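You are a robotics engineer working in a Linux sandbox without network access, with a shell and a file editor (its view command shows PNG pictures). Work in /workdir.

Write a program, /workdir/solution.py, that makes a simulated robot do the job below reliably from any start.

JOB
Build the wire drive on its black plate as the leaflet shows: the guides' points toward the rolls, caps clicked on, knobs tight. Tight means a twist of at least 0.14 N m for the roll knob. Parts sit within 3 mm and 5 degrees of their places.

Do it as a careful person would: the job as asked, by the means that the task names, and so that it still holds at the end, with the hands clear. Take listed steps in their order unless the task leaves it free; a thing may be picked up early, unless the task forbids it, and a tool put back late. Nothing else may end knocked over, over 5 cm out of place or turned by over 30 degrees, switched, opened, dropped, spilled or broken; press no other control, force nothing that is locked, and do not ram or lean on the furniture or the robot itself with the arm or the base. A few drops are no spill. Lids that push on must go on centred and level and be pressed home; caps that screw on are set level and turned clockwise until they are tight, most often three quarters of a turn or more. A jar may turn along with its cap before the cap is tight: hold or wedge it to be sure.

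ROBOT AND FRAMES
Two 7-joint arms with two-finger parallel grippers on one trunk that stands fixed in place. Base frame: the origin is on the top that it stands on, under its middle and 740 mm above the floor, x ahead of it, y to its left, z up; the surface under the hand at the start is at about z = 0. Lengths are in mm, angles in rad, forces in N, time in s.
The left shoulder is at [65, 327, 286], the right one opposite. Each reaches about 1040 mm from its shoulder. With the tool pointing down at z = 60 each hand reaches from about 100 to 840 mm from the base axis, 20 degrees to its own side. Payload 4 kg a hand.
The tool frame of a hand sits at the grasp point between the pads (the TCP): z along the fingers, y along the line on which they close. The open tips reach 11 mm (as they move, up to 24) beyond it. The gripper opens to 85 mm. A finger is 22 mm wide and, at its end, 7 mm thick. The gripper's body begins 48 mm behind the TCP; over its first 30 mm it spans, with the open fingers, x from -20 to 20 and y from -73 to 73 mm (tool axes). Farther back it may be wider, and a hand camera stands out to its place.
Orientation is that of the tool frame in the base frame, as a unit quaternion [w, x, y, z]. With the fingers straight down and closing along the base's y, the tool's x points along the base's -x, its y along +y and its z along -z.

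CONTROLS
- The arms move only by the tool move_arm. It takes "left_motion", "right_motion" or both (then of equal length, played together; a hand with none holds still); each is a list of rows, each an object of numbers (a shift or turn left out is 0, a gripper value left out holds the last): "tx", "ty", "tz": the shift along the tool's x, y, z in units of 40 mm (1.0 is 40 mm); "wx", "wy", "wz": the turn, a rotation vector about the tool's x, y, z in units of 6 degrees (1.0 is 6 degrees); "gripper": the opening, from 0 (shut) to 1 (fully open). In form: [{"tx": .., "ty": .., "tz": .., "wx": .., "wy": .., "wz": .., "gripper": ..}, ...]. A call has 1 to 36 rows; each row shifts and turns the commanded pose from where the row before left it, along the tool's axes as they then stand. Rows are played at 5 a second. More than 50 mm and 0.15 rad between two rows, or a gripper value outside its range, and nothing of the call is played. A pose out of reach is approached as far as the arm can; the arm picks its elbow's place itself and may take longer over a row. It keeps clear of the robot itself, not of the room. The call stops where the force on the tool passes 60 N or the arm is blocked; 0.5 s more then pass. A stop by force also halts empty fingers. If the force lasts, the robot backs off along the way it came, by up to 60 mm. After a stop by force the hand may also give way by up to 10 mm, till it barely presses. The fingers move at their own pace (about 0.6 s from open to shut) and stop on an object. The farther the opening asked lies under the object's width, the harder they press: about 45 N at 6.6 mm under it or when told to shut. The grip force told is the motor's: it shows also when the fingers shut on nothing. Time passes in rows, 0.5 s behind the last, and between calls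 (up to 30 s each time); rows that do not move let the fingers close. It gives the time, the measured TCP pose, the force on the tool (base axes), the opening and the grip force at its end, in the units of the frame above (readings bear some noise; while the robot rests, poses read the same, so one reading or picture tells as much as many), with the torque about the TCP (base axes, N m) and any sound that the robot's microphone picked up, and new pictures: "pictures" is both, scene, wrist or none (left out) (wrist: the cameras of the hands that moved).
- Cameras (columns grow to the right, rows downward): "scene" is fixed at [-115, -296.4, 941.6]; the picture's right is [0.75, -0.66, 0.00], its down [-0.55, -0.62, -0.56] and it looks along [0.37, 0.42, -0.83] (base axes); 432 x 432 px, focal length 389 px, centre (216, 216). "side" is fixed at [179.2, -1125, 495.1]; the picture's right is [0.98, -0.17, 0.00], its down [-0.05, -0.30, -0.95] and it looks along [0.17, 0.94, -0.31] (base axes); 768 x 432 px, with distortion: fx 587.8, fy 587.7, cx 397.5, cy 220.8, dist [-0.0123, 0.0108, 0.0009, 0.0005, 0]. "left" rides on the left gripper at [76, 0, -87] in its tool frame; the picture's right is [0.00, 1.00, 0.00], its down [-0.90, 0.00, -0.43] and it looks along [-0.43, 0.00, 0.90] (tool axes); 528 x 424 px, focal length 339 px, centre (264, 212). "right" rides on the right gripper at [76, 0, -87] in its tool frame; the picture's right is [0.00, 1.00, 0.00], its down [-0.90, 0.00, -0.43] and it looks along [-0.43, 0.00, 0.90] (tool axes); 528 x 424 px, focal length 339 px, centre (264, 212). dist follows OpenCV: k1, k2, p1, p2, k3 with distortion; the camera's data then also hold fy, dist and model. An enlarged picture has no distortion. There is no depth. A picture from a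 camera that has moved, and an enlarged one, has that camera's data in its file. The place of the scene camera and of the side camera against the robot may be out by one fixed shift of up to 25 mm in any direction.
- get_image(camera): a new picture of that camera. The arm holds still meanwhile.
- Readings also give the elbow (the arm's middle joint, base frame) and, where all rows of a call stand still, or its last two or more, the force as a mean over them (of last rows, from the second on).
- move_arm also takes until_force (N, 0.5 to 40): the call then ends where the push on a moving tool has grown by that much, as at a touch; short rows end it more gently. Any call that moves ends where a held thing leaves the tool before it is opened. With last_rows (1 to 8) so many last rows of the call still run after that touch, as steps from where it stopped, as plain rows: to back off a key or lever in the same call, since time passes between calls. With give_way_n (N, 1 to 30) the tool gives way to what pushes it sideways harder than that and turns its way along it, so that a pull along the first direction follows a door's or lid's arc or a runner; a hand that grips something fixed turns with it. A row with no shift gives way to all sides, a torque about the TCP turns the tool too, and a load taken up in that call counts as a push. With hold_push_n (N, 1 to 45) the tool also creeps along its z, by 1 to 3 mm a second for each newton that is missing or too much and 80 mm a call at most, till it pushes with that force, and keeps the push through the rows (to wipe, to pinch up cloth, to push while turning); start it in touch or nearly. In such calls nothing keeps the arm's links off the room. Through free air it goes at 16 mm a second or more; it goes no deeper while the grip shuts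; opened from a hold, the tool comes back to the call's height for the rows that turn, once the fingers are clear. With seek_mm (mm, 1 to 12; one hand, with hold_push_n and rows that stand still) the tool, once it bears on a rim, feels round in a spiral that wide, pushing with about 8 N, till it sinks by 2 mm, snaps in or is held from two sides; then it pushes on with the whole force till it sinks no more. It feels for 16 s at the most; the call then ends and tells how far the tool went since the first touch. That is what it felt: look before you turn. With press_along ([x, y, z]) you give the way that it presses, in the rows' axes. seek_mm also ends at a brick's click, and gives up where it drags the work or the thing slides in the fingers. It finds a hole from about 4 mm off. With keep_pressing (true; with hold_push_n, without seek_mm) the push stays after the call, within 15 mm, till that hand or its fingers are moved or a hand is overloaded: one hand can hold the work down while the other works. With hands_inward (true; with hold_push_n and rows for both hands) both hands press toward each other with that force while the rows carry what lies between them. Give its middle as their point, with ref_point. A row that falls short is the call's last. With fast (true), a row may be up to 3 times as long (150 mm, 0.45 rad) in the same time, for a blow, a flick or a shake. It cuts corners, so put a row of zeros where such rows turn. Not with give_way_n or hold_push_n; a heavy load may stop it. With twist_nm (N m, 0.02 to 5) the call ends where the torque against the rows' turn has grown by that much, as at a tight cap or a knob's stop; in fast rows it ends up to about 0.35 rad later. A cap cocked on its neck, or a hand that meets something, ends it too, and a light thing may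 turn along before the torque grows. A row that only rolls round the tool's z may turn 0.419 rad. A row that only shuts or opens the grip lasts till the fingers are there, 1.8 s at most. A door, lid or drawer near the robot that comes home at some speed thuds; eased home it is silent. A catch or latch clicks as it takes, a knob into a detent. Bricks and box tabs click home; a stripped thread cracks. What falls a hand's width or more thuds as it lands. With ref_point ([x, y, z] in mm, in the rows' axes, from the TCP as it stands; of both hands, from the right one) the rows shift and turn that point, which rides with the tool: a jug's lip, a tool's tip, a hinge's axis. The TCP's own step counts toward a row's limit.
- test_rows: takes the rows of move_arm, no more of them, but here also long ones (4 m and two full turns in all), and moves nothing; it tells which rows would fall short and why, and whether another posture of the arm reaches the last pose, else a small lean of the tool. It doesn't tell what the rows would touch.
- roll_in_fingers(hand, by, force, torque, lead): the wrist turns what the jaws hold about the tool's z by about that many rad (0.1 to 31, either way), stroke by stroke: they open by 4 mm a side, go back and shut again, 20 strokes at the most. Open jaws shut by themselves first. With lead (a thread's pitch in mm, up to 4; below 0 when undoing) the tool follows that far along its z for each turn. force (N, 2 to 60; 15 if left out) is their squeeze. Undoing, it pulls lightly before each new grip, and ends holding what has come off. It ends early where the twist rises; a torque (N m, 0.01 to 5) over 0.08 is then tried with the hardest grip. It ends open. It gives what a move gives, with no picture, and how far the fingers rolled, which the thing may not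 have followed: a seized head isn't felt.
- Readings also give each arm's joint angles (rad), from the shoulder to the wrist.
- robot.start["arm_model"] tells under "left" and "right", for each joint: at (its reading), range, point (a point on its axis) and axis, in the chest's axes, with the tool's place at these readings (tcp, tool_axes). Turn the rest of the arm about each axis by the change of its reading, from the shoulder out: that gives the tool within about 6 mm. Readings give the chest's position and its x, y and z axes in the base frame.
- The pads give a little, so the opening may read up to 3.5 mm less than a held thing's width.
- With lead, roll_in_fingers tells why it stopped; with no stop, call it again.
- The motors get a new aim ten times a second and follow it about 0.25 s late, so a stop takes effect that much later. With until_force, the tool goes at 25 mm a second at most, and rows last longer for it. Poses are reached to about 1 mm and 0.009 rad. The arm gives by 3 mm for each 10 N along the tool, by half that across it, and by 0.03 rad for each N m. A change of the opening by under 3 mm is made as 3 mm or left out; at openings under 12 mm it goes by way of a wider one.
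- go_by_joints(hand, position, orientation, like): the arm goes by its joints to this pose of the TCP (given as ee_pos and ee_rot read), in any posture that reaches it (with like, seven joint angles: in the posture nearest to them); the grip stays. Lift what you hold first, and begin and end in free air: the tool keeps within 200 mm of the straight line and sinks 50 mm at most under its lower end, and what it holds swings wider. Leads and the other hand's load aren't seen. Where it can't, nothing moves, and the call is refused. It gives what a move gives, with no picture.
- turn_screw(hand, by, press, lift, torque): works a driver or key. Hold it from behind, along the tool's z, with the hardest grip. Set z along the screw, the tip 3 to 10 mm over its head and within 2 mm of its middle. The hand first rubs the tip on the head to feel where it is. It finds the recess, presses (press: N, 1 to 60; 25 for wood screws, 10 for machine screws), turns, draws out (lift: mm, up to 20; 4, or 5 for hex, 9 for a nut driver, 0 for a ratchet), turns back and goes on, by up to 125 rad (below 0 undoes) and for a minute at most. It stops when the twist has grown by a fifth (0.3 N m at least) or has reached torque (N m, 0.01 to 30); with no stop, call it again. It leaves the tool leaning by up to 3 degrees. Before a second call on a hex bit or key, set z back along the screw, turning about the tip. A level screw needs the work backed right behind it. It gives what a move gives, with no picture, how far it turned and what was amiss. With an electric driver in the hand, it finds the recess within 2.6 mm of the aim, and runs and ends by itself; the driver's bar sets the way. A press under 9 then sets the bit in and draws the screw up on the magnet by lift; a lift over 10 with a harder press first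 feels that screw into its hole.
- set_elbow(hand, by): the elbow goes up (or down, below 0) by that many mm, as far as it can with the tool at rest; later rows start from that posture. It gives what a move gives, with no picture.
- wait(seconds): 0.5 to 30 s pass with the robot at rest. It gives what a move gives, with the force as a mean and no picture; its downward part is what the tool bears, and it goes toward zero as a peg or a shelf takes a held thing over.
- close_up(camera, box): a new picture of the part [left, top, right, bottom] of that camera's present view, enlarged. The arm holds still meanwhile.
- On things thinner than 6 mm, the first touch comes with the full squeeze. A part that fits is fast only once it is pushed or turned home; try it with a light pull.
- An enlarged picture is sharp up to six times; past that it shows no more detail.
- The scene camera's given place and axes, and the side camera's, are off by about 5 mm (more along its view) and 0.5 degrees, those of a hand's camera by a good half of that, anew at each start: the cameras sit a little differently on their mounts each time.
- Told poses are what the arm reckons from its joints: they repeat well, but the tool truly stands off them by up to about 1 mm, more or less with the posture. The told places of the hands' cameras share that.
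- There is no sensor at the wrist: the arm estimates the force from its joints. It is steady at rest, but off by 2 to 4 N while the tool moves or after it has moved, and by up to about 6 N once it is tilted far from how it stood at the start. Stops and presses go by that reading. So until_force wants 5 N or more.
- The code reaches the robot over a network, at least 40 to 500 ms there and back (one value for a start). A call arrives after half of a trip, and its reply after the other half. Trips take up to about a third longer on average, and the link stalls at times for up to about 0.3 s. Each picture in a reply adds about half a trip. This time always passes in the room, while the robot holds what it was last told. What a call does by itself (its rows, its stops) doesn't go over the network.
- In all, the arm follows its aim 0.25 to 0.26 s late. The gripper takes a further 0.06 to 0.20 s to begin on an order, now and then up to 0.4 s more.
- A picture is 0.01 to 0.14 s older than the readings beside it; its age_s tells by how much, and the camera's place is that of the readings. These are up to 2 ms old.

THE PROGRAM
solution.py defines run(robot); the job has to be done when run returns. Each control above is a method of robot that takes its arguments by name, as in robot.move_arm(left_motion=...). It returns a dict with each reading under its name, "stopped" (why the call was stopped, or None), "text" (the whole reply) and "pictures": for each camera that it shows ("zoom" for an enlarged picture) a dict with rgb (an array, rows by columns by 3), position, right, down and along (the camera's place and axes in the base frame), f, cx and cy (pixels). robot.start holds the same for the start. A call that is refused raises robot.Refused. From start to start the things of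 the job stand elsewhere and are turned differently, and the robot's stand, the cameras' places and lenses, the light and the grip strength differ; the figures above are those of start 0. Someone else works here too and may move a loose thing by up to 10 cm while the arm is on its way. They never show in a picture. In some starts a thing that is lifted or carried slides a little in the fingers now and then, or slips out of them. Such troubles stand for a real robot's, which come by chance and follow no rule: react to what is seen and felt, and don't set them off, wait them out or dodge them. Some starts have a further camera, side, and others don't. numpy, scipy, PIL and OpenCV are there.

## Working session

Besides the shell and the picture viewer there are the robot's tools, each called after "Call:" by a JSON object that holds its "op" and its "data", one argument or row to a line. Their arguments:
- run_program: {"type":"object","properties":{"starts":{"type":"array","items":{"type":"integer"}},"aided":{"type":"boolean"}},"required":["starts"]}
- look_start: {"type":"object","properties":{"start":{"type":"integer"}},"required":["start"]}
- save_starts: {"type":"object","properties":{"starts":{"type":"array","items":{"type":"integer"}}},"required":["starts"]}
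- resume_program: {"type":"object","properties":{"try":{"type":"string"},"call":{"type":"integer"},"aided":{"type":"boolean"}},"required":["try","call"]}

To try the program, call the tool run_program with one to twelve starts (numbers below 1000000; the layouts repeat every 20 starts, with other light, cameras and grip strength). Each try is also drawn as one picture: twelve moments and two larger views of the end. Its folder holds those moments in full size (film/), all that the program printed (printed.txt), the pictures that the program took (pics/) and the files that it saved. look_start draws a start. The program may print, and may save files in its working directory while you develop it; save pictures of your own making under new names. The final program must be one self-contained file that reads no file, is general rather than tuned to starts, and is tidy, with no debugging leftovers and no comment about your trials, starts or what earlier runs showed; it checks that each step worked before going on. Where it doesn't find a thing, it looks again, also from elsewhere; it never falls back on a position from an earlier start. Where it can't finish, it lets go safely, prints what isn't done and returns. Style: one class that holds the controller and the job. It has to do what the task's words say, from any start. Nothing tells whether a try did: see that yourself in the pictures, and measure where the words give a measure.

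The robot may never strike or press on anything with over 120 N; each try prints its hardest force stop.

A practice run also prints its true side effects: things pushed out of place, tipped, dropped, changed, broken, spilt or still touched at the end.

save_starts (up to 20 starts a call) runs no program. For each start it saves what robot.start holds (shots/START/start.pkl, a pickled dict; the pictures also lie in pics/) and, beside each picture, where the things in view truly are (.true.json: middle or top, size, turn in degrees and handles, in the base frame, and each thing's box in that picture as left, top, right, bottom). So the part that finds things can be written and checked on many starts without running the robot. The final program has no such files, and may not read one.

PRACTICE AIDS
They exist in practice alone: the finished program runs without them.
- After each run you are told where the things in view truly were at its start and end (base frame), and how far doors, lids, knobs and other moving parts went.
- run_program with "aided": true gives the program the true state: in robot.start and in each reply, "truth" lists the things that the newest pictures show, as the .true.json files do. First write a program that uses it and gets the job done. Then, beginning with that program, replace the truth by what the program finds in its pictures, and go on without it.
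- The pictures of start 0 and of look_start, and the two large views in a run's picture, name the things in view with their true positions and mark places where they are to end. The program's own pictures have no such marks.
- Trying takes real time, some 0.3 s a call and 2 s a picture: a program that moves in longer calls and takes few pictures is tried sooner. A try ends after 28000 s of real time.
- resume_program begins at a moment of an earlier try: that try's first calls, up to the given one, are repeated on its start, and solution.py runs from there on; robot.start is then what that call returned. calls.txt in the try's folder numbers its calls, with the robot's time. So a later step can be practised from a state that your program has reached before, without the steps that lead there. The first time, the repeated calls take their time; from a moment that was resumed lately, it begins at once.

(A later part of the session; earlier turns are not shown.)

```bash
cd /workdir; cat src/b_vision.py
```

```text
# ---------------------------------------------------------------- pictures

def camera_axes(picture):
    return Rotation.from_matrix(np.array([picture["right"], picture["down"], picture["along"]]).T).as_matrix()


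def project(view, points):
    local = (np.asarray(points, float) - view.origin) @ view.axes
    return view.centre + view.f * local[..., :2] / np.maximum(local[..., 2:], 1.0)


def cast(view, pixels, height):
    """Where the rays through these pixels meet the level plane at this height."""
    flat = (np.asarray(pixels, float) - view.centre) / view.f
    rays = np.concatenate([flat, np.ones(flat.shape[:-1] + (1,))], -1) @ view.axes.T
    return view.origin + rays * (height - view.origin[2]) / np.minimum(rays[..., 2:], -0.05)


def remounted(view, mount):
    """The view with its camera shifted (mm) and turned (rad) in its own axes."""
    return SimpleNamespace(**{**vars(view), "origin": view.origin + view.axes @ mount[:3],
                              "axes": view.axes @ Rotation.from_rotvec(mount[3:]).as_matrix()})


def reframed(view, origin, axes):
    """The view in the frame that has this origin and these axes."""
    return SimpleNamespace(**{**vars(view), "origin": (view.origin - origin) @ axes, "axes": axes.T @ view.axes})


def lookup(image, pixels):
    """The image's values at these pixels, zero outside of it."""
    u, v = np.floor(pixels[..., 0]).astype(int), np.floor(pixels[..., 1]).astype(int)
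    inside = (u >= 0) & (u < image.shape[1]) & (v >= 0) & (v < image.shape[0])
    values = image[np.where(inside, v, 0), np.where(inside, u, 0)]
    return values * (inside if image.ndim == 2 else inside[..., None])


def shadow_of(view, *solids):
    """Mask of the pixels that convex solids, given by their corners, cover."""
    mask = np.zeros(view.rgb.shape[:2], np.uint8)
    for corners in solids:
        if ((corners - view.origin) @ view.axes[:, 2]).max() > 10:
            pixels = np.clip(project(view, corners) - 0.5, -3e4, 3e4)
            cv2.fillConvexPoly(mask, cv2.convexHull(np.round(pixels * 8).astype(np.int32)), 1, shift=3)
    return mask > 0


def grown(mask, pixels):
    size = 2 * max(1, int(round(pixels))) + 1
    return cv2.dilate(mask.astype(np.uint8), cv2.getStructuringElement(cv2.MORPH_ELLIPSE, (size, size))) > 0


def colour_masks(view):
    """Sorts the pixels by colour, against the table top's colour in this very picture."""
    log = np.log(cv2.GaussianBlur(view.rgb.astype(np.float32), (0, 0), 0.7) + 8)
    warm, tan, light = log[..., 0] - log[..., 1], log[..., 1] - log[..., 2], log.mean(2)
    table = (tan > 0.16) & (tan < 0.6) & (warm > -0.03) & (warm < 0.33) & (light > 4.1)
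    if table.sum() < 500:
        table = np.ones_like(table)
    for spread in (0.15, 0.08):
        near = np.hypot(warm - np.median(warm[table]), tan - np.median(tan[table])) < spread
        table = table & near if (table & near).any() else table
    warm, tan, light = (x - np.median(x[table]) for x in (warm, tan, light))
    golden = (abs(warm) < 0.28) & (tan > 0.11)
    masks = {
        "table": (np.hypot(warm, tan) < 0.095) & (light > -0.9),
        "green": (warm < -0.35) & (tan > -0.15),
        "blue": (warm < -0.12) & (tan < -0.42),
        "red": (warm > 0.35) & (tan < 0.05 + 0.25 * warm),
        "orange": (warm > 0.28) & (tan > 0.05 + 0.25 * warm),
        "yellow": golden & (tan > 0.42 - 0.35 * light),
        "brass": golden & (tan < 0.42 - 0.35 * light),
    }
    vivid = masks["green"] | masks["blue"] | masks["red"]
    halo = grown(cv2.morphologyEx(vivid.astype(np.uint8), cv2.MORPH_OPEN, np.ones((3, 3))), 2)
    grey = ((tan < -0.075) | (light < -0.9)) & (abs(warm + 0.07) < 0.25) & (tan < 0.25) & ~halo
    slope = np.linalg.norm([cv2.Sobel(log, -1, *order) / 8 for order in ((1, 0), (0, 1))], axis=(0, 3))
    return SimpleNamespace(light=light, slope=slope, grey=grey, **masks)


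def blobs(mask):
    """The mask's patches, with their holes filled."""
    solid = ndimage.binary_fill_holes(cv2.morphologyEx(mask.astype(np.uint8), cv2.MORPH_CLOSE, np.ones((3, 3))))
    solid = cv2.morphologyEx(solid.astype(np.uint8), cv2.MORPH_OPEN, np.ones((3, 3)))
    count, labels, stats, _ = cv2.connectedComponentsWithStats(solid, connectivity=4)
    return [labels == label for label in range(1, count) if stats[label, cv2.CC_STAT_AREA] > 40]


def middle_of(mask):
    moments = cv2.moments(mask.astype(np.uint8), True)
    return np.array([moments["m10"], moments["m01"]]) / max(moments["m00"], 1) + 0.5


def outline_of(view, name, foot):
    return shadow_of(view, *(cylinder_corners(foot, *cylinder) for cylinder in KINDS[name].body))


def match_part(view, blob, name):
    """Where a part of this kind would stand to give this patch, and how well it would (0 to 1)."""
    colours, middle = view.colours, middle_of(blob)
    foot = cast(view, middle, 0.4 * KINDS[name].body[-1][1]) * [1, 1, 0]
    scale = scale_at(view, foot)
    if view.origin[2] < 0.75 * np.linalg.norm((foot - view.origin)[:2]) or not 90 < blob.sum() / scale ** 2 < 4500:
        return foot, 0.0
    for _ in range(3):
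        outline = outline_of(view, name, foot)
        seen = outline & ~view.hidden
        if not (blob & seen).any():
            return foot, 0.0
        foot = foot + cast(view, middle, 0) - cast(view, middle_of(seen), 0)
    rim = grown(outline, 9 * scale) & ~grown(outline, 3 * scale) & ~view.hidden
    whole_border = grown(blob, 1) & grown(~blob, 1)
    border = whole_border & ~grown(view.hidden, 2)
    light = np.median(colours.light[blob & seen])
    shaded = {"knob": light < -0.6, "roll gear": light > -1.3, "middle guide": light > -0.5}.get(name, True)
    if not (shaded and rim.any() and border.any()) or np.percentile(colours.slope[border], 35) < 0.035:
        return foot, 0.0
    overlap = (blob & seen).sum() / (blob | seen).sum()
    around = (colours.table | colours.brass & ("guide" in name))[rim].mean()
    return foot, overlap * min(1.0, around / 0.7) * (border.sum() / whole_border.sum()) ** 0.5


def loose_parts(view):
    """The parts that stand on the table in a view: (kind, foot, score) for each."""
    found, best = [], []
    for colour in sorted({kind.colour for kind in KINDS.values()}):
        for blob in blobs(getattr(view.colours, colour) & ~view.hidden):
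            found += [(name, *match_part(view, blob, name)) for name in KINDS if KINDS[name].colour == colour]
    for name, foot, score in sorted(found, key=lambda candidate: -candidate[2]):
        if score > 0.5 and all(np.linalg.norm(foot - other[1]) > 28 for other in best):
            best.append((name, foot, score))
    return best


def find_plate(views):
    """The plate's rough frame, from its dark top and white arrow, or None."""
    step = 2.0
    xs, ys = np.arange(40, 720, step), np.arange(-480, 480, step)
    grid = np.stack([*np.meshgrid(xs, ys), np.full((len(ys), len(xs)), PLATE_TOP)], -1)
    dark, seen, light = (np.zeros(grid.shape[:2], np.float32) for _ in range(3))
    for view in views:
        pixels, free = project(view, grid), ~view.fingers
        dark += lookup(view.colours.grey & (view.colours.light < -0.25) & free, pixels)
        light += lookup(view.colours.light * free, pixels)
        seen += lookup(free, pixels)
    evidence, light = (2 * dark - seen) / np.maximum(seen, 1), light / np.maximum(seen, 1)
    local = np.stack(np.meshgrid(*[np.arange(-75, 76) * step] * 2), -1)
    best = (0.0, None)
    for yaw in range(0, 180, 2):
        outside = (abs(local @ turned("z", yaw)[:2, :2]) - [100, 70]).max(-1)
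        inner, rim = outside < 0, (outside > 0) & (outside < 22)
        match = cv2.filter2D(evidence, -1, (inner / inner.sum() - rim / rim.sum()).astype(np.float32))
        row, column = np.unravel_index(match.argmax(), match.shape)
        if match[row, column] > best[0]:
            best = (match[row, column], (xs[column], ys[row], yaw))
    if best[0] < 0.7:
        return None
    x, y, yaw = best[1]
    light = ndimage.maximum_filter(light, 5)
    arrow = np.array([(u, ARROW[0][1]) for u in range(44, 76, 2)])

    def arrow_light(angle):
        return lookup(light, (arrow @ turned("z", angle)[:2, :2].T + [x - xs[0], y - ys[0]]) / step + 0.5).mean()

    return np.array([x, y, PLATE_TOP, wrapped(max((yaw, yaw + 180), key=arrow_light))])


def find_leaflet(views, plate):
    """The leaflet's frame: origin in the middle of its lower edge, y away from its reader."""
    half, back, top = LEAFLET
    slope = np.array([0, back, top]) / np.hypot(back, top)
    paper = [(u, 0, 0) + slope * s for u in np.linspace(4 - half, half - 4, 30) for s in (3, 6)]
    paper += [(u * (half - 4), 0, 0) + slope * s for u in (-1, 1) for s in range(15, 200, 15)]
    table = [(u, -v, 0) for u in np.linspace(-half, half, 30) for v in (4, 9)]
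    table += [(u * (half + 6), 0, 0) + slope * s for u in (-1, 1) for s in range(0, 50, 4)]
    maps = []
    for view in views:
        white = view.colours.grey & (view.colours.light > -0.3)
        contrast = (white.astype(np.float32) - view.colours.table) * ~view.fingers
        maps.append(cv2.GaussianBlur(contrast, (0, 0), 1.5))
    points, signs = np.array(paper + table), np.r_[np.ones(len(paper)), -np.ones(len(table))]
    best = np.array([*placed(plate, [0, 165, 0])[:2], plate[3]])
    for steps, counts in (((7, 14, 2.5), (11, 7, 6)), ((2, 3, 0.6), (4, 5, 4))):
        shifts = np.array(list(itertools.product(*(np.arange(-n, n + 1) * s for s, n in zip(steps[:2], counts)))))
        options = []
        for yaw in best[2] + np.arange(-counts[2], counts[2] + 1) * steps[2]:
            spots = points @ turned("z", yaw).T + np.c_[best[:2] + shifts, np.zeros(len(shifts))][:, None]
            score = sum(lookup(m, project(view, spots)) @ signs for m, view in zip(maps, views))
            options.append((score.max(), *(best[:2] + shifts[score.argmax()]), yaw))
        best = np.array(max(options)[1:])
    return np.array([*best[:2], 0.0, best[2]])


# ------------------------------------------------- fitting edges to pictures
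# An edge model takes the camera's place in the thing's own frame and gives
# points on the edges that show from there, with the edges' directions.

def line(start, end, count, trim=0.12):
    start, end = np.array(start, float), np.array(end, float)
    points = start + np.linspace(trim, 1 - trim, count)[:, None] * (end - start)
    return points, np.tile(unit(end - start), (count, 1))


def polygon(corners, z, counts, trim=0.12):
    ends = zip(corners, [*corners[1:], corners[0]], itertools.cycle(counts))
    return [line((*a, z), (*b, z), count, trim) for a, b, count in ends]


def arc(radius, z, count, middle=0.0, span=360.0):
    angles = np.radians(middle + span * ((np.arange(count) + 0.5) / count - 0.5))
    c, s, zero = np.cos(angles), np.sin(angles), np.zeros(count)
    return np.c_[radius * c, radius * s, zero + z], np.c_[-s, c, zero]


def lip(radius, z, bevel, count, eye):
    """A top's chamfered edge (bevel below 0 in a bore): the chamfer's middle where it shows."""
    points, directions = arc(1.0, 0.0, count)
    shown = 0.25 + 0.25 * np.sign(bevel) * points @ unit(eye * [1, 1, 0])
    return points * (radius + shown * bevel)[:, None] + np.outer(z - shown * abs(bevel), UP), directions


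def rounded(edge, radius, eye):
    """The outline of a rod of this radius round an edge that runs anticlockwise."""
    points, directions = edge
    return points + radius * unit(np.cross(directions, eye - points)), directions


def flanks(radius, low, high, eye, count):
    """The two straight sides of an upright cylinder."""
    spread = np.degrees(np.arccos(min(1.0, radius / max(np.linalg.norm(eye[:2]), 1e-6))))
    feet = [turned("z", heading(eye) + side * spread)[:, 0] * radius for side in (-1, 1)]
    return [line(foot + low * UP, foot + high * UP, count) for foot in feet]


def plate_edges(eye):
    edges = polygon(ARROW, 0.3, (6, 2, 10, 2, 10, 2, 6), 0.25)
    corners = [(95.9, -65.9), (95.9, 65.9), (-95.9, 65.9), (-95.9, -65.9)]
    for points, directions in polygon(corners, -3.8, (22, 30), 0.04):
        facing = np.cross(directions[0], UP) @ (eye - points[0]) > 0
        edges.append(rounded((points - facing * 4.55 * UP, directions), 4.1, eye))
    return edges


def guide_edges(name, eye):
    a, b = KINDS[name].width / 2, KINDS[name].width / 2 - 1
    corners = [(a, -b), (a, b), (-a, b), (-a, -b)]
    facing = [eye[0] > a, eye[1] > b, eye[0] < -a, eye[1] < -b]
    edges = []
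    for k, (points, directions) in enumerate(polygon(corners, 41, (12,), 0.05)):
        if facing[k]:
            edges.append((points + 0.7 * (np.cross(directions, UP) + UP), directions))
            edges.append(rounded((points[[0, 1, -2, -1]] - 40 * UP, directions[:4]), 1, eye))
        else:
            edges.append(rounded((points, directions), 1, eye))
        if facing[k] != facing[k - 1]:
            for low, high, count in ((25, 41, 8), (1, 11, 5)):
                ends = [(*corners[k], low), (*corners[k], high)]
                edges.append(rounded(line(*ends[::-1 if facing[k] else 1], count), 1, eye))
    return edges


def nozzle_edges(name, eye):
    """The flanks of a guide's point, along +x, and of the thick fitting opposite."""
    face, edges = KINDS[name].width / 2 + 1, []
    for start, end, radii in ((face + 1, face + 5, (3.25, 3.25)), (face + 7, face + 16, (3.0, 1.1)),
                              (-face - 1, -face - 10, (6, 6))):
        if eye[0] * np.sign(start) > -25:
            aside = unit(np.cross([1, 0, 0], eye - 17 * UP))
            edges += [line([start, 0, 17] + side * radii[0] * aside, [end, 0, 17] + side * radii[1] * aside, 8)
                      for side in (1, -1)]
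    return edges


def part_edges(name, eye):
    near = heading(eye)
    if name.endswith("gear"):
        square = polygon([(5.75, -5.75), (5.75, 5.75), (-5.75, 5.75), (-5.75, -5.75)], 24, (14,))
        bore = square if name == "drive gear" else [lip(6.8, 24, -0.5, 50, eye)]
        return [*bore, lip(10.48, 24, 0.5, 40, eye), *flanks(11, 12, 23, eye, 6)]
    if name.endswith("roll"):
        return [lip(19.53, 13, 0.5, 60, eye), lip(11.8, 13, -0.5, 40, eye), arc(20, 0.5, 20, near, 120)]
    if name == "cap":
        return [rounded(arc(11.3, 12.8, 44, near + 180, 190), 2.2, eye), arc(13.4, 0.2, 36, near, 150)]
    if name == "knob":
        return [arc(3.3, 27.7, 30), arc(12.05, 27.6, 50), arc(13.9, 0.4, 26, near, 140)]
    return guide_edges(name, eye)


def pose_axes(pose):
    """The axes of a thing's pose (x, y, z, yaw, tilt about x, tilt about y)."""
    return turned("x", pose[4]) @ turned("y", pose[5]) @ turned("z", pose[3])


def edge_points(view, model, pose):
    edges = model((view.origin - pose[:3]) @ pose_axes(pose))
    return tuple(np.vstack(column) for column in zip(*edges))


def traced(view, edges, pose):
    """The pixels of a thing's edge points, and the edges' normals there."""
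    axes = pose_axes(pose)
    pixels = project(view, edges[0] @ axes.T + pose[:3])
    along = unit(project(view, (edges[0] + 0.1 * edges[1]) @ axes.T + pose[:3]) - pixels)
    return pixels, np.c_[-along[:, 1], along[:, 0]]


def scale_at(view, point):
    """Pixels for each mm at this point."""
    return view.f / ((point[:3] - view.origin) @ view.axes[:, 2])


def smoothed(view, pixels):
    return cv2.GaussianBlur(np.log(view.rgb.astype(np.float32) + 14), (0, 0), max(pixels, 0.7))


def nearest_edges(image, pixels, normals, reach):
    """How far along each normal the clearest edge lies, and how clear it is."""
    offsets = np.linspace(-reach, reach, 41)
    samples = (pixels[:, None] + normals[:, None] * offsets[:, None] - 0.5).astype(np.float32)
    profile = cv2.remap(image, samples[..., 0], samples[..., 1], cv2.INTER_LINEAR, borderMode=cv2.BORDER_REPLICATE)
    gap = int(np.clip(round(10 / reach), 1, 5))
    slope = np.linalg.norm(profile[:, 2 * gap:] - profile[:, :-2 * gap], axis=2) / (gap * reach / 10)
    offsets = offsets[gap:-gap]
    peak = (slope * np.exp(-0.5 * (offsets / reach) ** 2)).argmax(1)
    height = slope[np.arange(len(peak)), peak]
    crest = np.maximum(slope - 0.8 * height[:, None], 0) * (abs(offsets - offsets[peak, None]) < 0.4 * reach)
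    inside = ((pixels > 3) & (pixels < np.array(image.shape[1::-1]) - 3)).all(1)
    height = height * inside * (peak > 0) * (peak < len(offsets) - 1)
    return (crest * offsets).sum(1) / (crest.sum(1) + 1e-9), height


def fit_edges(views, model, guess, spread, reaches, blur):
    """Fits a thing's pose to its edges in the views.

    guess and spread hold the pose's six numbers and may go on with six for the
    camera's mount; a spread of zero holds a number fixed. Gives the numbers and the
    share of the edge points in sight that the pictures bear out.
    """
    guess, spread = (np.r_[x, np.zeros(12 - len(x))] for x in (guess, spread))
    free, state = np.flatnonzero(spread), guess.copy()
    images = [smoothed(view, blur * scale_at(view, guess)) for view in views]

    def misfit(numbers, matches):
        return np.concatenate([((traced(remounted(view, numbers[6:]), edges, numbers)[0] - found) * normals).sum(1)
                               / scale for view, edges, found, normals, scale in matches])

    for reach in reaches:
        matches, weights, in_sight = [], [], 0
        for view, image in zip(views, images):
            seen_from, scale = remounted(view, state[6:]), scale_at(view, state)
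            edges = edge_points(seen_from, model, state)
            pixels, normals = traced(seen_from, edges, state)
            offsets, clear = nearest_edges(image, pixels, normals, max(reach * scale, 2.0))
            visible = lookup(~view.fingers, pixels)
            in_sight += visible.sum()
            clear = clear * max(1.0, blur * scale) * visible
            matches.append((view, edges, pixels + normals * offsets[:, None], normals, scale))
            weights.append(np.where(clear > 0.025, clear / (clear + 0.05), 0))
        weights, noise = np.concatenate(weights), reach / 4
        for _ in range(3):
            errors = misfit(state, matches)
            slopes = np.stack([(misfit(state + np.eye(12)[k] * spread[k] * 1e-3, matches) - errors) * 1e3
                               for k in free], 1)
            trust = weights / (1 + (errors / noise) ** 2) / (4 * noise) ** 2
            pull = slopes.T @ (trust * errors) + (state - guess)[free] / spread[free]
            state[free] -= spread[free] * np.linalg.solve(slopes.T * trust @ slopes + np.eye(len(free)), pull)
    borne_out = (abs(misfit(state, matches)) < 0.45) & (weights > 0)
    return state, borne_out.sum() / max(in_sight, 0.3 * len(weights))


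def search_edges(view, model, poses, reach):
    """The pose, of these shifted level by up to reach, that lays a thing's edges best on the picture."""
    scale = scale_at(view, poses[0])
    image = smoothed(view, 0.45 * scale)
    dx, dy = (cv2.Sobel(image, -1, *order) * ~view.fingers[..., None] * scale / 8 for order in ((1, 0), (0, 1)))
    tensor = np.stack([(dx * dx).sum(2), (dx * dy).sum(2), (dy * dy).sum(2)], -1)
    steps = [np.linspace(-limit, limit, 2 * int(limit / 0.6) + 1) for limit in reach]
    shifts = np.array(list(itertools.product(*steps, [0])))
    best = (-1.0, None)
    for pose in poses:
        edges = edge_points(view, model, pose)
        normals = traced(view, edges, pose)[1]
        values = lookup(tensor, project(view, edges[0] @ pose_axes(pose).T + pose[:3] + shifts[:, None]))
        across = np.maximum((values * np.c_[normals[:, 0] ** 2, 2 * normals.prod(1), normals[:, 1] ** 2]).sum(-1), 0)
        along = np.maximum(values[..., 0] + values[..., 2] - across, 0)
        strength = np.maximum(np.sqrt(across) - np.sqrt(along), 0)
        scores = (strength / (strength + 0.15)).mean(1)
        if scores.max() > best[0]:
            best = (scores.max(), pose + np.r_[shifts[scores.argmax()], 0, 0, 0])
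    return best[1]


def fit_part(view, name, guess, spread):
    """Fits a part's pose to an enlarged picture; a round part's yaw stays as it is."""
    spread = np.array(spread, float) * [1, 1, 1, KINDS[name].period > 0, 1, 1]
    pose, share = fit_edges([view], partial(part_edges, name), guess, spread, (1.5, 0.9, 0.6, 0.6), 0.15)
    return pose[:6], share


def measure_standing(view, name, foot):
    """The pose of a part that stands near this spot, and the share of its edges that show."""
    poses = [np.r_[foot, yaw, 0, 0] for yaw in range(0, min(KINDS[name].period, 180) + 1, 6)]
    guess = search_edges(view, partial(part_edges, name), poses, (7.2, 7.2))
    pose, share = fit_part(view, name, guess, [2, 2, 0.5, 5, 0, 0])
    if KINDS[name].period == 360:
        pose = search_edges(view, partial(nozzle_edges, name), [pose, pose + [0, 0, 0, 180, 0, 0]], (0, 0))
    return pose, share


def measure_held(view, name, gripped):
    """The pose of a part in the fingers, as it was gripped or slid down, in a view in the upright hand's frame."""
    twist = 0 if "guide" in name else 4
    pose, share = fit_part(view, name, gripped, [1, 0.5, 0.3, twist, 0, 0.3])
    lower = [gripped - np.r_[drop * pose_axes(gripped)[:, 2], 0, 0, 0] for drop in np.arange(1.5, 15, 0.75)]
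    guess = search_edges(view, partial(part_edges, name), lower, (0, 0.6))
    slid, slid_share = fit_part(view, name, guess, [0.15, 0.5, 2, twist, 0, 1])
    stayed = abs(pose[0] - gripped[0]) < 1.2 and share > slid_share - 0.15
    return (pose, share) if stayed or share > slid_share + 0.15 else (slid, slid_share)
```

```bash
cd /workdir; sed -n 1,300p src/c_job.py
```

```text
# ------------------------------------------------------------------ the job

class WireDriveBuilder:
    """The robot, what is known of the table, and the steps of the job.

    A step that fails raises RuntimeError with the reason.
    """

    def __init__(self, robot):
        self.robot = robot
        self.reading = robot.start
        self.plate = self.leaflet = None  # frames (x, y, z, yaw)
        self.loose = []                   # the parts seen on the table
        self.duds = []                    # the spots where a closer look found no part
        self.barred = []                  # the grips that a hand couldn't get to
        self.built = []                   # the places that are filled
        self.hand = None                  # the hand at work; the other one is parked
        self.hold = None
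        self.sounds = ""                  # what was heard while the latest part went in
        self.mount = {hand: np.zeros(6) for hand in SIDES}
        self.camera = {}                  # each hand camera's axes in the tool's frame
        self.lever = {}                   # and its place from the TCP, in its own axes
        for hand in SIDES:
            picture, (at, axes) = robot.start["pictures"][hand], self.tool(hand)
            self.camera[hand] = axes.T @ camera_axes(picture)
            self.lever[hand] = (picture["position"] - at) @ camera_axes(picture)

    # ---- readings

    def tool(self, hand=None):
        at, rotation = (self.reading[f"{hand or self.hand}_ee_{key}"] for key in ("pos", "rot"))
        return np.array(at, float), Rotation.from_quat(np.roll(rotation, -1)).as_matrix()

    def pose(self):
        at, axes = self.tool()
        yaw = heading(axes[:, 1]) - 90
        pose = Pose(at, yaw, heading((turned("z", -yaw) @ -axes[:, 2])[[2, 0]]))
        winding = 180 - np.degrees(self.reading[self.hand + "_joint angles"][6])
        wound = heading(wrist_of(self.hand, pose)) + SIDES[self.hand] * winding
        return pose._replace(yaw=wound + wrapped(yaw - wound))

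    def opening(self):
        return self.reading[self.hand + "_width"]

    # ---- room to move

    def distances(self, points, skip=None):
        """How far each point is from the nearest thing on the table."""
        posts = list(ROBOT_FEET)
        for part in self.loose:
            kind = KINDS[part.name]
            if part is not skip:
                posts += [(*part.foot[:2], *c) for c in kind.body + (((kind.reach, 23),) if "guide" in part.name else ())]
        for place in PLACES:
            x, y, z = placed(self.plate, place[2:5])
            if place in self.built:
                posts += [(x, y, radius, z + top) for radius, top in KINDS[place.kind].body]
            elif "gear" in place.kind:
                posts.append((x, y, 6, PLATE_TOP + place.entry))
        posts = np.array(posts, float)
        aside = [np.hypot(points[:, :1] - posts[:, 0], points[:, 1:2] - posts[:, 1]) - posts[:, 2]]
        above = [points[:, 2:] - posts[:, 3]]
        local = (points - self.plate[:3]) @ turned("z", self.plate[3])
        aside.append((abs(local) - HOUSING[1])[:, :2].max(1, keepdims=True))
        above.append(local[:, 2:] - HOUSING[1][2])
        radius, level, end = MOTOR
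        aside.append(abs(local[:, 1:2]) - end + 60 * (local[:, 1:2] < 0))
        above.append(np.hypot(local[:, :1], np.maximum(local[:, 2:] - level, 0)) - radius)
        half, back, top = LEAFLET
        x, y, z = ((points - self.leaflet[:3]) @ turned("z", self.leaflet[3])).T[..., None]
        aside.append(np.maximum(abs(x) - half, y - 1.45 * back) - 3)
        above.append(np.maximum((z * back - y * top) / np.hypot(back, top), z - top) - 3)
        aside, above = np.hstack(aside), np.hstack(above)
        outside = np.hypot(np.maximum(aside, 0), np.maximum(above, 0))
        return (outside + np.minimum(np.maximum(aside, above), 0)).min(1)

    def room(self, poses, opening, skip=None, laden=False):
        """The least gap that the hand, and if laden its part, leaves at any of these poses."""
        balls = hand_balls(opening)
        if laden:
            reach = KINDS[self.hold.name].reach
            up = tool_axes(0, self.hold.lean)[2]
            rim = cylinder_corners(np.zeros(3), reach - 5, 0)[::2] @ tool_axes(0, self.hold.lean)
            balls = np.vstack([balls, np.c_[self.hold.foot + rim + 5 * up, np.full(len(rim), 5)]])
        centres = np.vstack([pose.at + balls[:, :3] @ tool_axes(pose.yaw, pose.lean).T for pose in poses])
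        behind_leaflet = self.leaflet[0] + 1.6 * LEAFLET[1] - centres[:, 0]
        gaps = np.min([self.distances(centres, skip), centres[:, 2] + 12, behind_leaflet], axis=0)
        return (gaps - np.tile(balls[:, 3], len(poses))).min()

    # ---- moving

    def rows(self, path):
        at, axes = self.tool()
        rows = []
        for pose in path:
            goal = tool_axes(pose.yaw, pose.lean)
            step = np.r_[(pose.at - at) @ axes / 40, Rotation.from_matrix(axes.T @ goal).as_rotvec(degrees=True) / 6]
            rows.append(dict(zip(("tx", "ty", "tz", "wx", "wy", "wz"), step.tolist())))
            at, axes = pose.at, goal
        return rows

    def play(self, rows, **options):
        self.reading = self.robot.move_arm(**{self.hand + "_motion": rows}, **options)
        self.sounds += self.reading.get("heard") or ""

    def follow(self, path, **options):
        """Plays a path and lets the arm settle; tells whether it got to the end."""
        for first in range(0, len(path), 34):
            self.play(self.rows(path[first:first + 34]) + [{"tz": 0}] * 2, **options)
            if self.reading["stopped"] or "out of reach" in self.reading["text"]:
                break
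        return not self.reading["stopped"] and np.linalg.norm(self.tool()[0] - path[-1].at) < 8

    def glide(self, goal, **options):
        return self.follow(in_steps([self.pose(), goal]), **options)

    def set_opening(self, width):
        self.play([{"gripper": float(np.clip(width / 85, 0, 1))}])

    def swing(self, goal):
        """Goes by the joints, high over the table, and arrives with the elbow up."""
        if self.pose().at[2] < HIGH - 20:
            self.glide(lifted(self.hand, self.pose(), HIGH))
        goal, side = lifted(self.hand, goal, HIGH), SIDES[self.hand]
        azimuth = heading(wrist_of(self.hand, goal))
        like = np.radians([-side * azimuth, 10, 0, 95, 0, 75, 180 - side * (goal.yaw - azimuth)])
        orientation = np.roll(Rotation.from_matrix(tool_axes(goal.yaw, goal.lean)).as_quat(), 1)
        try:
            self.reading = self.robot.go_by_joints(hand=self.hand, position=goal.at.tolist(),
                                                   orientation=orientation.tolist(), like=like.tolist())
        except self.robot.Refused:
            self.follow(route(self.hand, self.pose(), goal, HIGH))

    def way_to(self, goal):
        """The lowest route to the goal that keeps clear of things."""
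        start = self.pose()
        room = partial(self.room, opening=self.opening(), laden=self.hold is not None)
        wanted = min(15, room([start]) - 1, room([goal]) - 1)
        routes = [route(self.hand, start, goal, height) for height in (0, 130, 165, 210, 270, HIGH)]
        return max(routes, key=lambda path: min(wanted, room(in_between([start, *path]))))

    def travel(self, goal):
        """Takes the hand through free air to the goal; tells whether it got there."""
        across = turned("z", heading(wrist_of(self.hand, self.pose())))[:, 1]
        if self.pose().at[2] > HIGH - 20:
            self.swing(goal)
        elif abs(across @ (self.reading[self.hand + "_elbow"] - SHOULDER[self.hand])) > 90:
            self.reading = self.robot.set_elbow(hand=self.hand, by=200)
        if self.follow(self.way_to(goal)):
            return True
        if self.reading["stopped"]:
            return False
        self.swing(goal)
        return self.follow(self.way_to(goal))

    def park(self):
        self.swing(Pose(np.array([250.0, 540.0 * SIDES[self.hand], HIGH]), 180.0 * SIDES[self.hand], 0.0))

    def use(self, hand):
        if hand != self.hand:
            self.park()
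            self.hand = hand

    # ---- looking

    def view_of(self, picture):
        at, tool = self.tool()
        axes = camera_axes(picture)
        view = SimpleNamespace(rgb=picture["rgb"], origin=at + axes @ self.lever[self.hand], axes=axes,
                               f=picture["f"], centre=np.array([picture["cx"], picture["cy"]], float))
        view = remounted(view, self.mount[self.hand])
        view.fingers = shadow_of(view, *(solid @ tool.T + at for solid in finger_solids(self.opening() - 1.5)))
        return view

    def look(self):
        """A picture of the hand's camera; what it shows goes into the list of loose parts."""
        view = self.view_of(self.robot.get_image(camera=self.hand)["pictures"][self.hand])
        view.fingers = grown(view.fingers, 2 if self.mount[self.hand].any() else 14)
        if self.hold:
            at, axes = self.tool()
            kind = KINDS[self.hold.name]
            corners = cylinder_corners(-3 * UP, kind.reach + 3, kind.body[-1][1] + 6) @ tool_axes(0, self.hold.lean)
            view.fingers |= shadow_of(view, (corners + self.hold.foot) @ axes.T + at)
        view.colours = colour_masks(view)
        if self.leaflet is not None:
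            self.take_stock(view)
        return view

    def zoom(self, view, point, span):
        """An enlarged picture, about span mm high, round this point of the present view."""
        size = np.array(view.rgb.shape[1::-1], float)
        half = size / np.clip(size[1] / (span * scale_at(view, point)), 1.2, 6) / 2
        middle = np.clip(project(view, point), half, size - half)
        box = np.r_[middle - half, middle + half].tolist()
        return self.view_of(self.robot.close_up(camera=self.hand, box=box)["pictures"]["zoom"])

    def view_pose(self, point, distance, yaw, lean):
        """The hand's pose that has this point straight ahead of its camera."""
        ahead = self.camera[self.hand] @ (self.lever[self.hand] + [0, 0, distance])
        return Pose(point - tool_axes(yaw, lean) @ ahead, yaw, lean)

    def take_stock(self, view):
        half, back, top = LEAFLET
        radius, level, end = MOTOR
        motor = cylinder_corners(np.array([0, level, 0]), radius, end)[:, [0, 2, 1]]
        solids = [placed(self.plate, box_corners(*HOUSING) * 1.02), placed(self.plate, motor)]
        solids += [cylinder_corners(placed(self.plate, place[2:5]), KINDS[place.kind].reach, KINDS[place.kind].body[-1][1])
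                   for place in self.built]
        solids.append(placed(self.leaflet, [(x, *yz) for x in (-half, half) for yz in ((0, 0), (back, top), (1.4 * back, 0))]))
        solids += [cylinder_corners(np.array([x, y, 0]), radius, min(top, view.origin[2] - 40))
                   for x, y, radius, top in ROBOT_FEET]
        view.hidden = view.fingers | grown(shadow_of(view, *solids), 2)
        view.hidden[[0, -1]] = view.hidden[:, [0, -1]] = True
        for part in list(self.loose):
            seen = outline_of(view, part.name, part.foot) & ~view.hidden
            if seen.sum() > 300 * scale_at(view, part.foot) ** 2 > 0 and view.colours.table[seen].mean() > 0.8:
                self.forget(part)
        for name, foot, score in loose_parts(view):
            misled = score < 0.75 and any(np.linalg.norm(foot - spot) < 25 for spot in self.duds)
            if misled or not (-30 < foot[0] < 730 and abs(foot[1]) < 630):
                continue
            error = 0.012 * np.linalg.norm(foot - view.origin) / score ** 3
            part = next((p for p in self.loose if np.linalg.norm(p.foot - foot) < 28), None)
            if part is None:
                part = SimpleNamespace(votes=Counter(), foot=foot, error=error, yaw=None)
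                self.loose.append(part)
            elif error < part.error or np.linalg.norm(part.foot - foot) > error + part.error + 4:
                part.foot, part.error = foot, error
            part.votes[name] += 1 / error
            part.name = part.votes.most_common(1)[0][0]

    def forget(self, part):
        self.loose = [other for other in self.loose if other is not part]

    def scan(self, x, y, yaw):
        """A picture from high above this spot."""
        self.swing(self.view_pose(np.array([x, y, 0.0]), 460, yaw, 25))
        self.play([{"gripper": 1}] * 2)
        return self.look()

    def survey(self):
        """Finds the plate, the leaflet and the parts, and learns how the cameras sit."""
        for self.hand in SIDES:
            self.glide(raised(self.pose(), 70))
            self.park()
        views = {hand: [] for hand in SIDES}
        for spots in SCANS:
            for hand, side in reversed(SIDES.items()):
                self.use(hand)
                views[hand] += [self.scan(x, side * y, side * yaw) for x, y, yaw in spots]
            self.plate = find_plate(sum(views.values(), []))
            if self.plate is not None:
                break
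        else:
            raise RuntimeError("the plate is nowhere to be seen")
        self.leaflet = find_leaflet(sum(views.values(), []), self.plate)
        for hand in SIDES:
            self.use(hand)
            self.calibrate()
        self.loose = []
        for hand in SIDES:
            for view in views[hand]:
                self.take_stock(remounted(view, self.mount[hand]))

    def calibrate(self):
        """Sees the plate from all sides, which tells its place apart from the camera's mount."""
        views = []
        for yaw in yaws_for(self.hand, self.plate[:3], 90, self.plate[3] + 45)[::SIDES[self.hand]]:
            aside = 40 if len(views) % 2 else -40
            pose = Pose(self.plate[:3] + turned("z", yaw) @ [12, aside, 160], yaw, 0.0)
            if ease(self.hand, pose) > 0 and self.travel(pose):
                self.reading = self.robot.wait(seconds=0.5)
                views.append(self.look())
        if len(views) < 2:
            raise RuntimeError(f"the {self.hand} hand can't get round the plate")
        spread = [10, 10, 0, 5, 0, 0, 3, 3, 3, 0.01, 0.01, 0.01]
        state, share = fit_edges(views, plate_edges, self.plate, spread, (9, 6, 4, 2.5, 1.5, 1), 0.2)
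        if share < 0.45:
            raise RuntimeError("the plate doesn't look as it should")
        self.plate, self.mount[self.hand] = state[:4], state[6:]

    # ---- picking up

    def grips(self, part, hands=SIDES):
        """The ways to grip a part; where room is short, the fingers open less and take it higher up."""
        kind, options = KINDS[part.name], []
        square = "guide" in part.name and part.yaw is not None
        for hand, lean in itertools.product(hands, (0, 12, 22, 30, 38)):
            for yaw in yaws_for(hand, part.foot, 90, part.yaw) if square else yaws_for(hand, part.foot, 15):
                width = kind.width + (2 if square and abs(wrapped(yaw - part.yaw, 180)) > 45 else 0)
                for tips, play in zip(kind.tips, (10, 5)):
                    pose = grip_pose(part.foot + tips * UP, width, yaw, lean)
                    slack = min(ease(hand, pose), ease(hand, raised(pose, HOVER)))
                    if slack < 0 or any(same_grip(grip, hand, pose) for grip in self.barred):
                        break
                    room = self.room([raised(pose, z) for z in (0, 15, 35, HOVER)], width + play, part)
                    merit = 4 * min(room, 2) + min(room, 9) + min(slack, 60) / 15 - (8 + lean / 5 if lean else 0)
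                    merit -= np.linalg.norm(wrist_of(hand, pose)[:2]) / 400 + 1.2 * (10 - play) + part.error / 10
```

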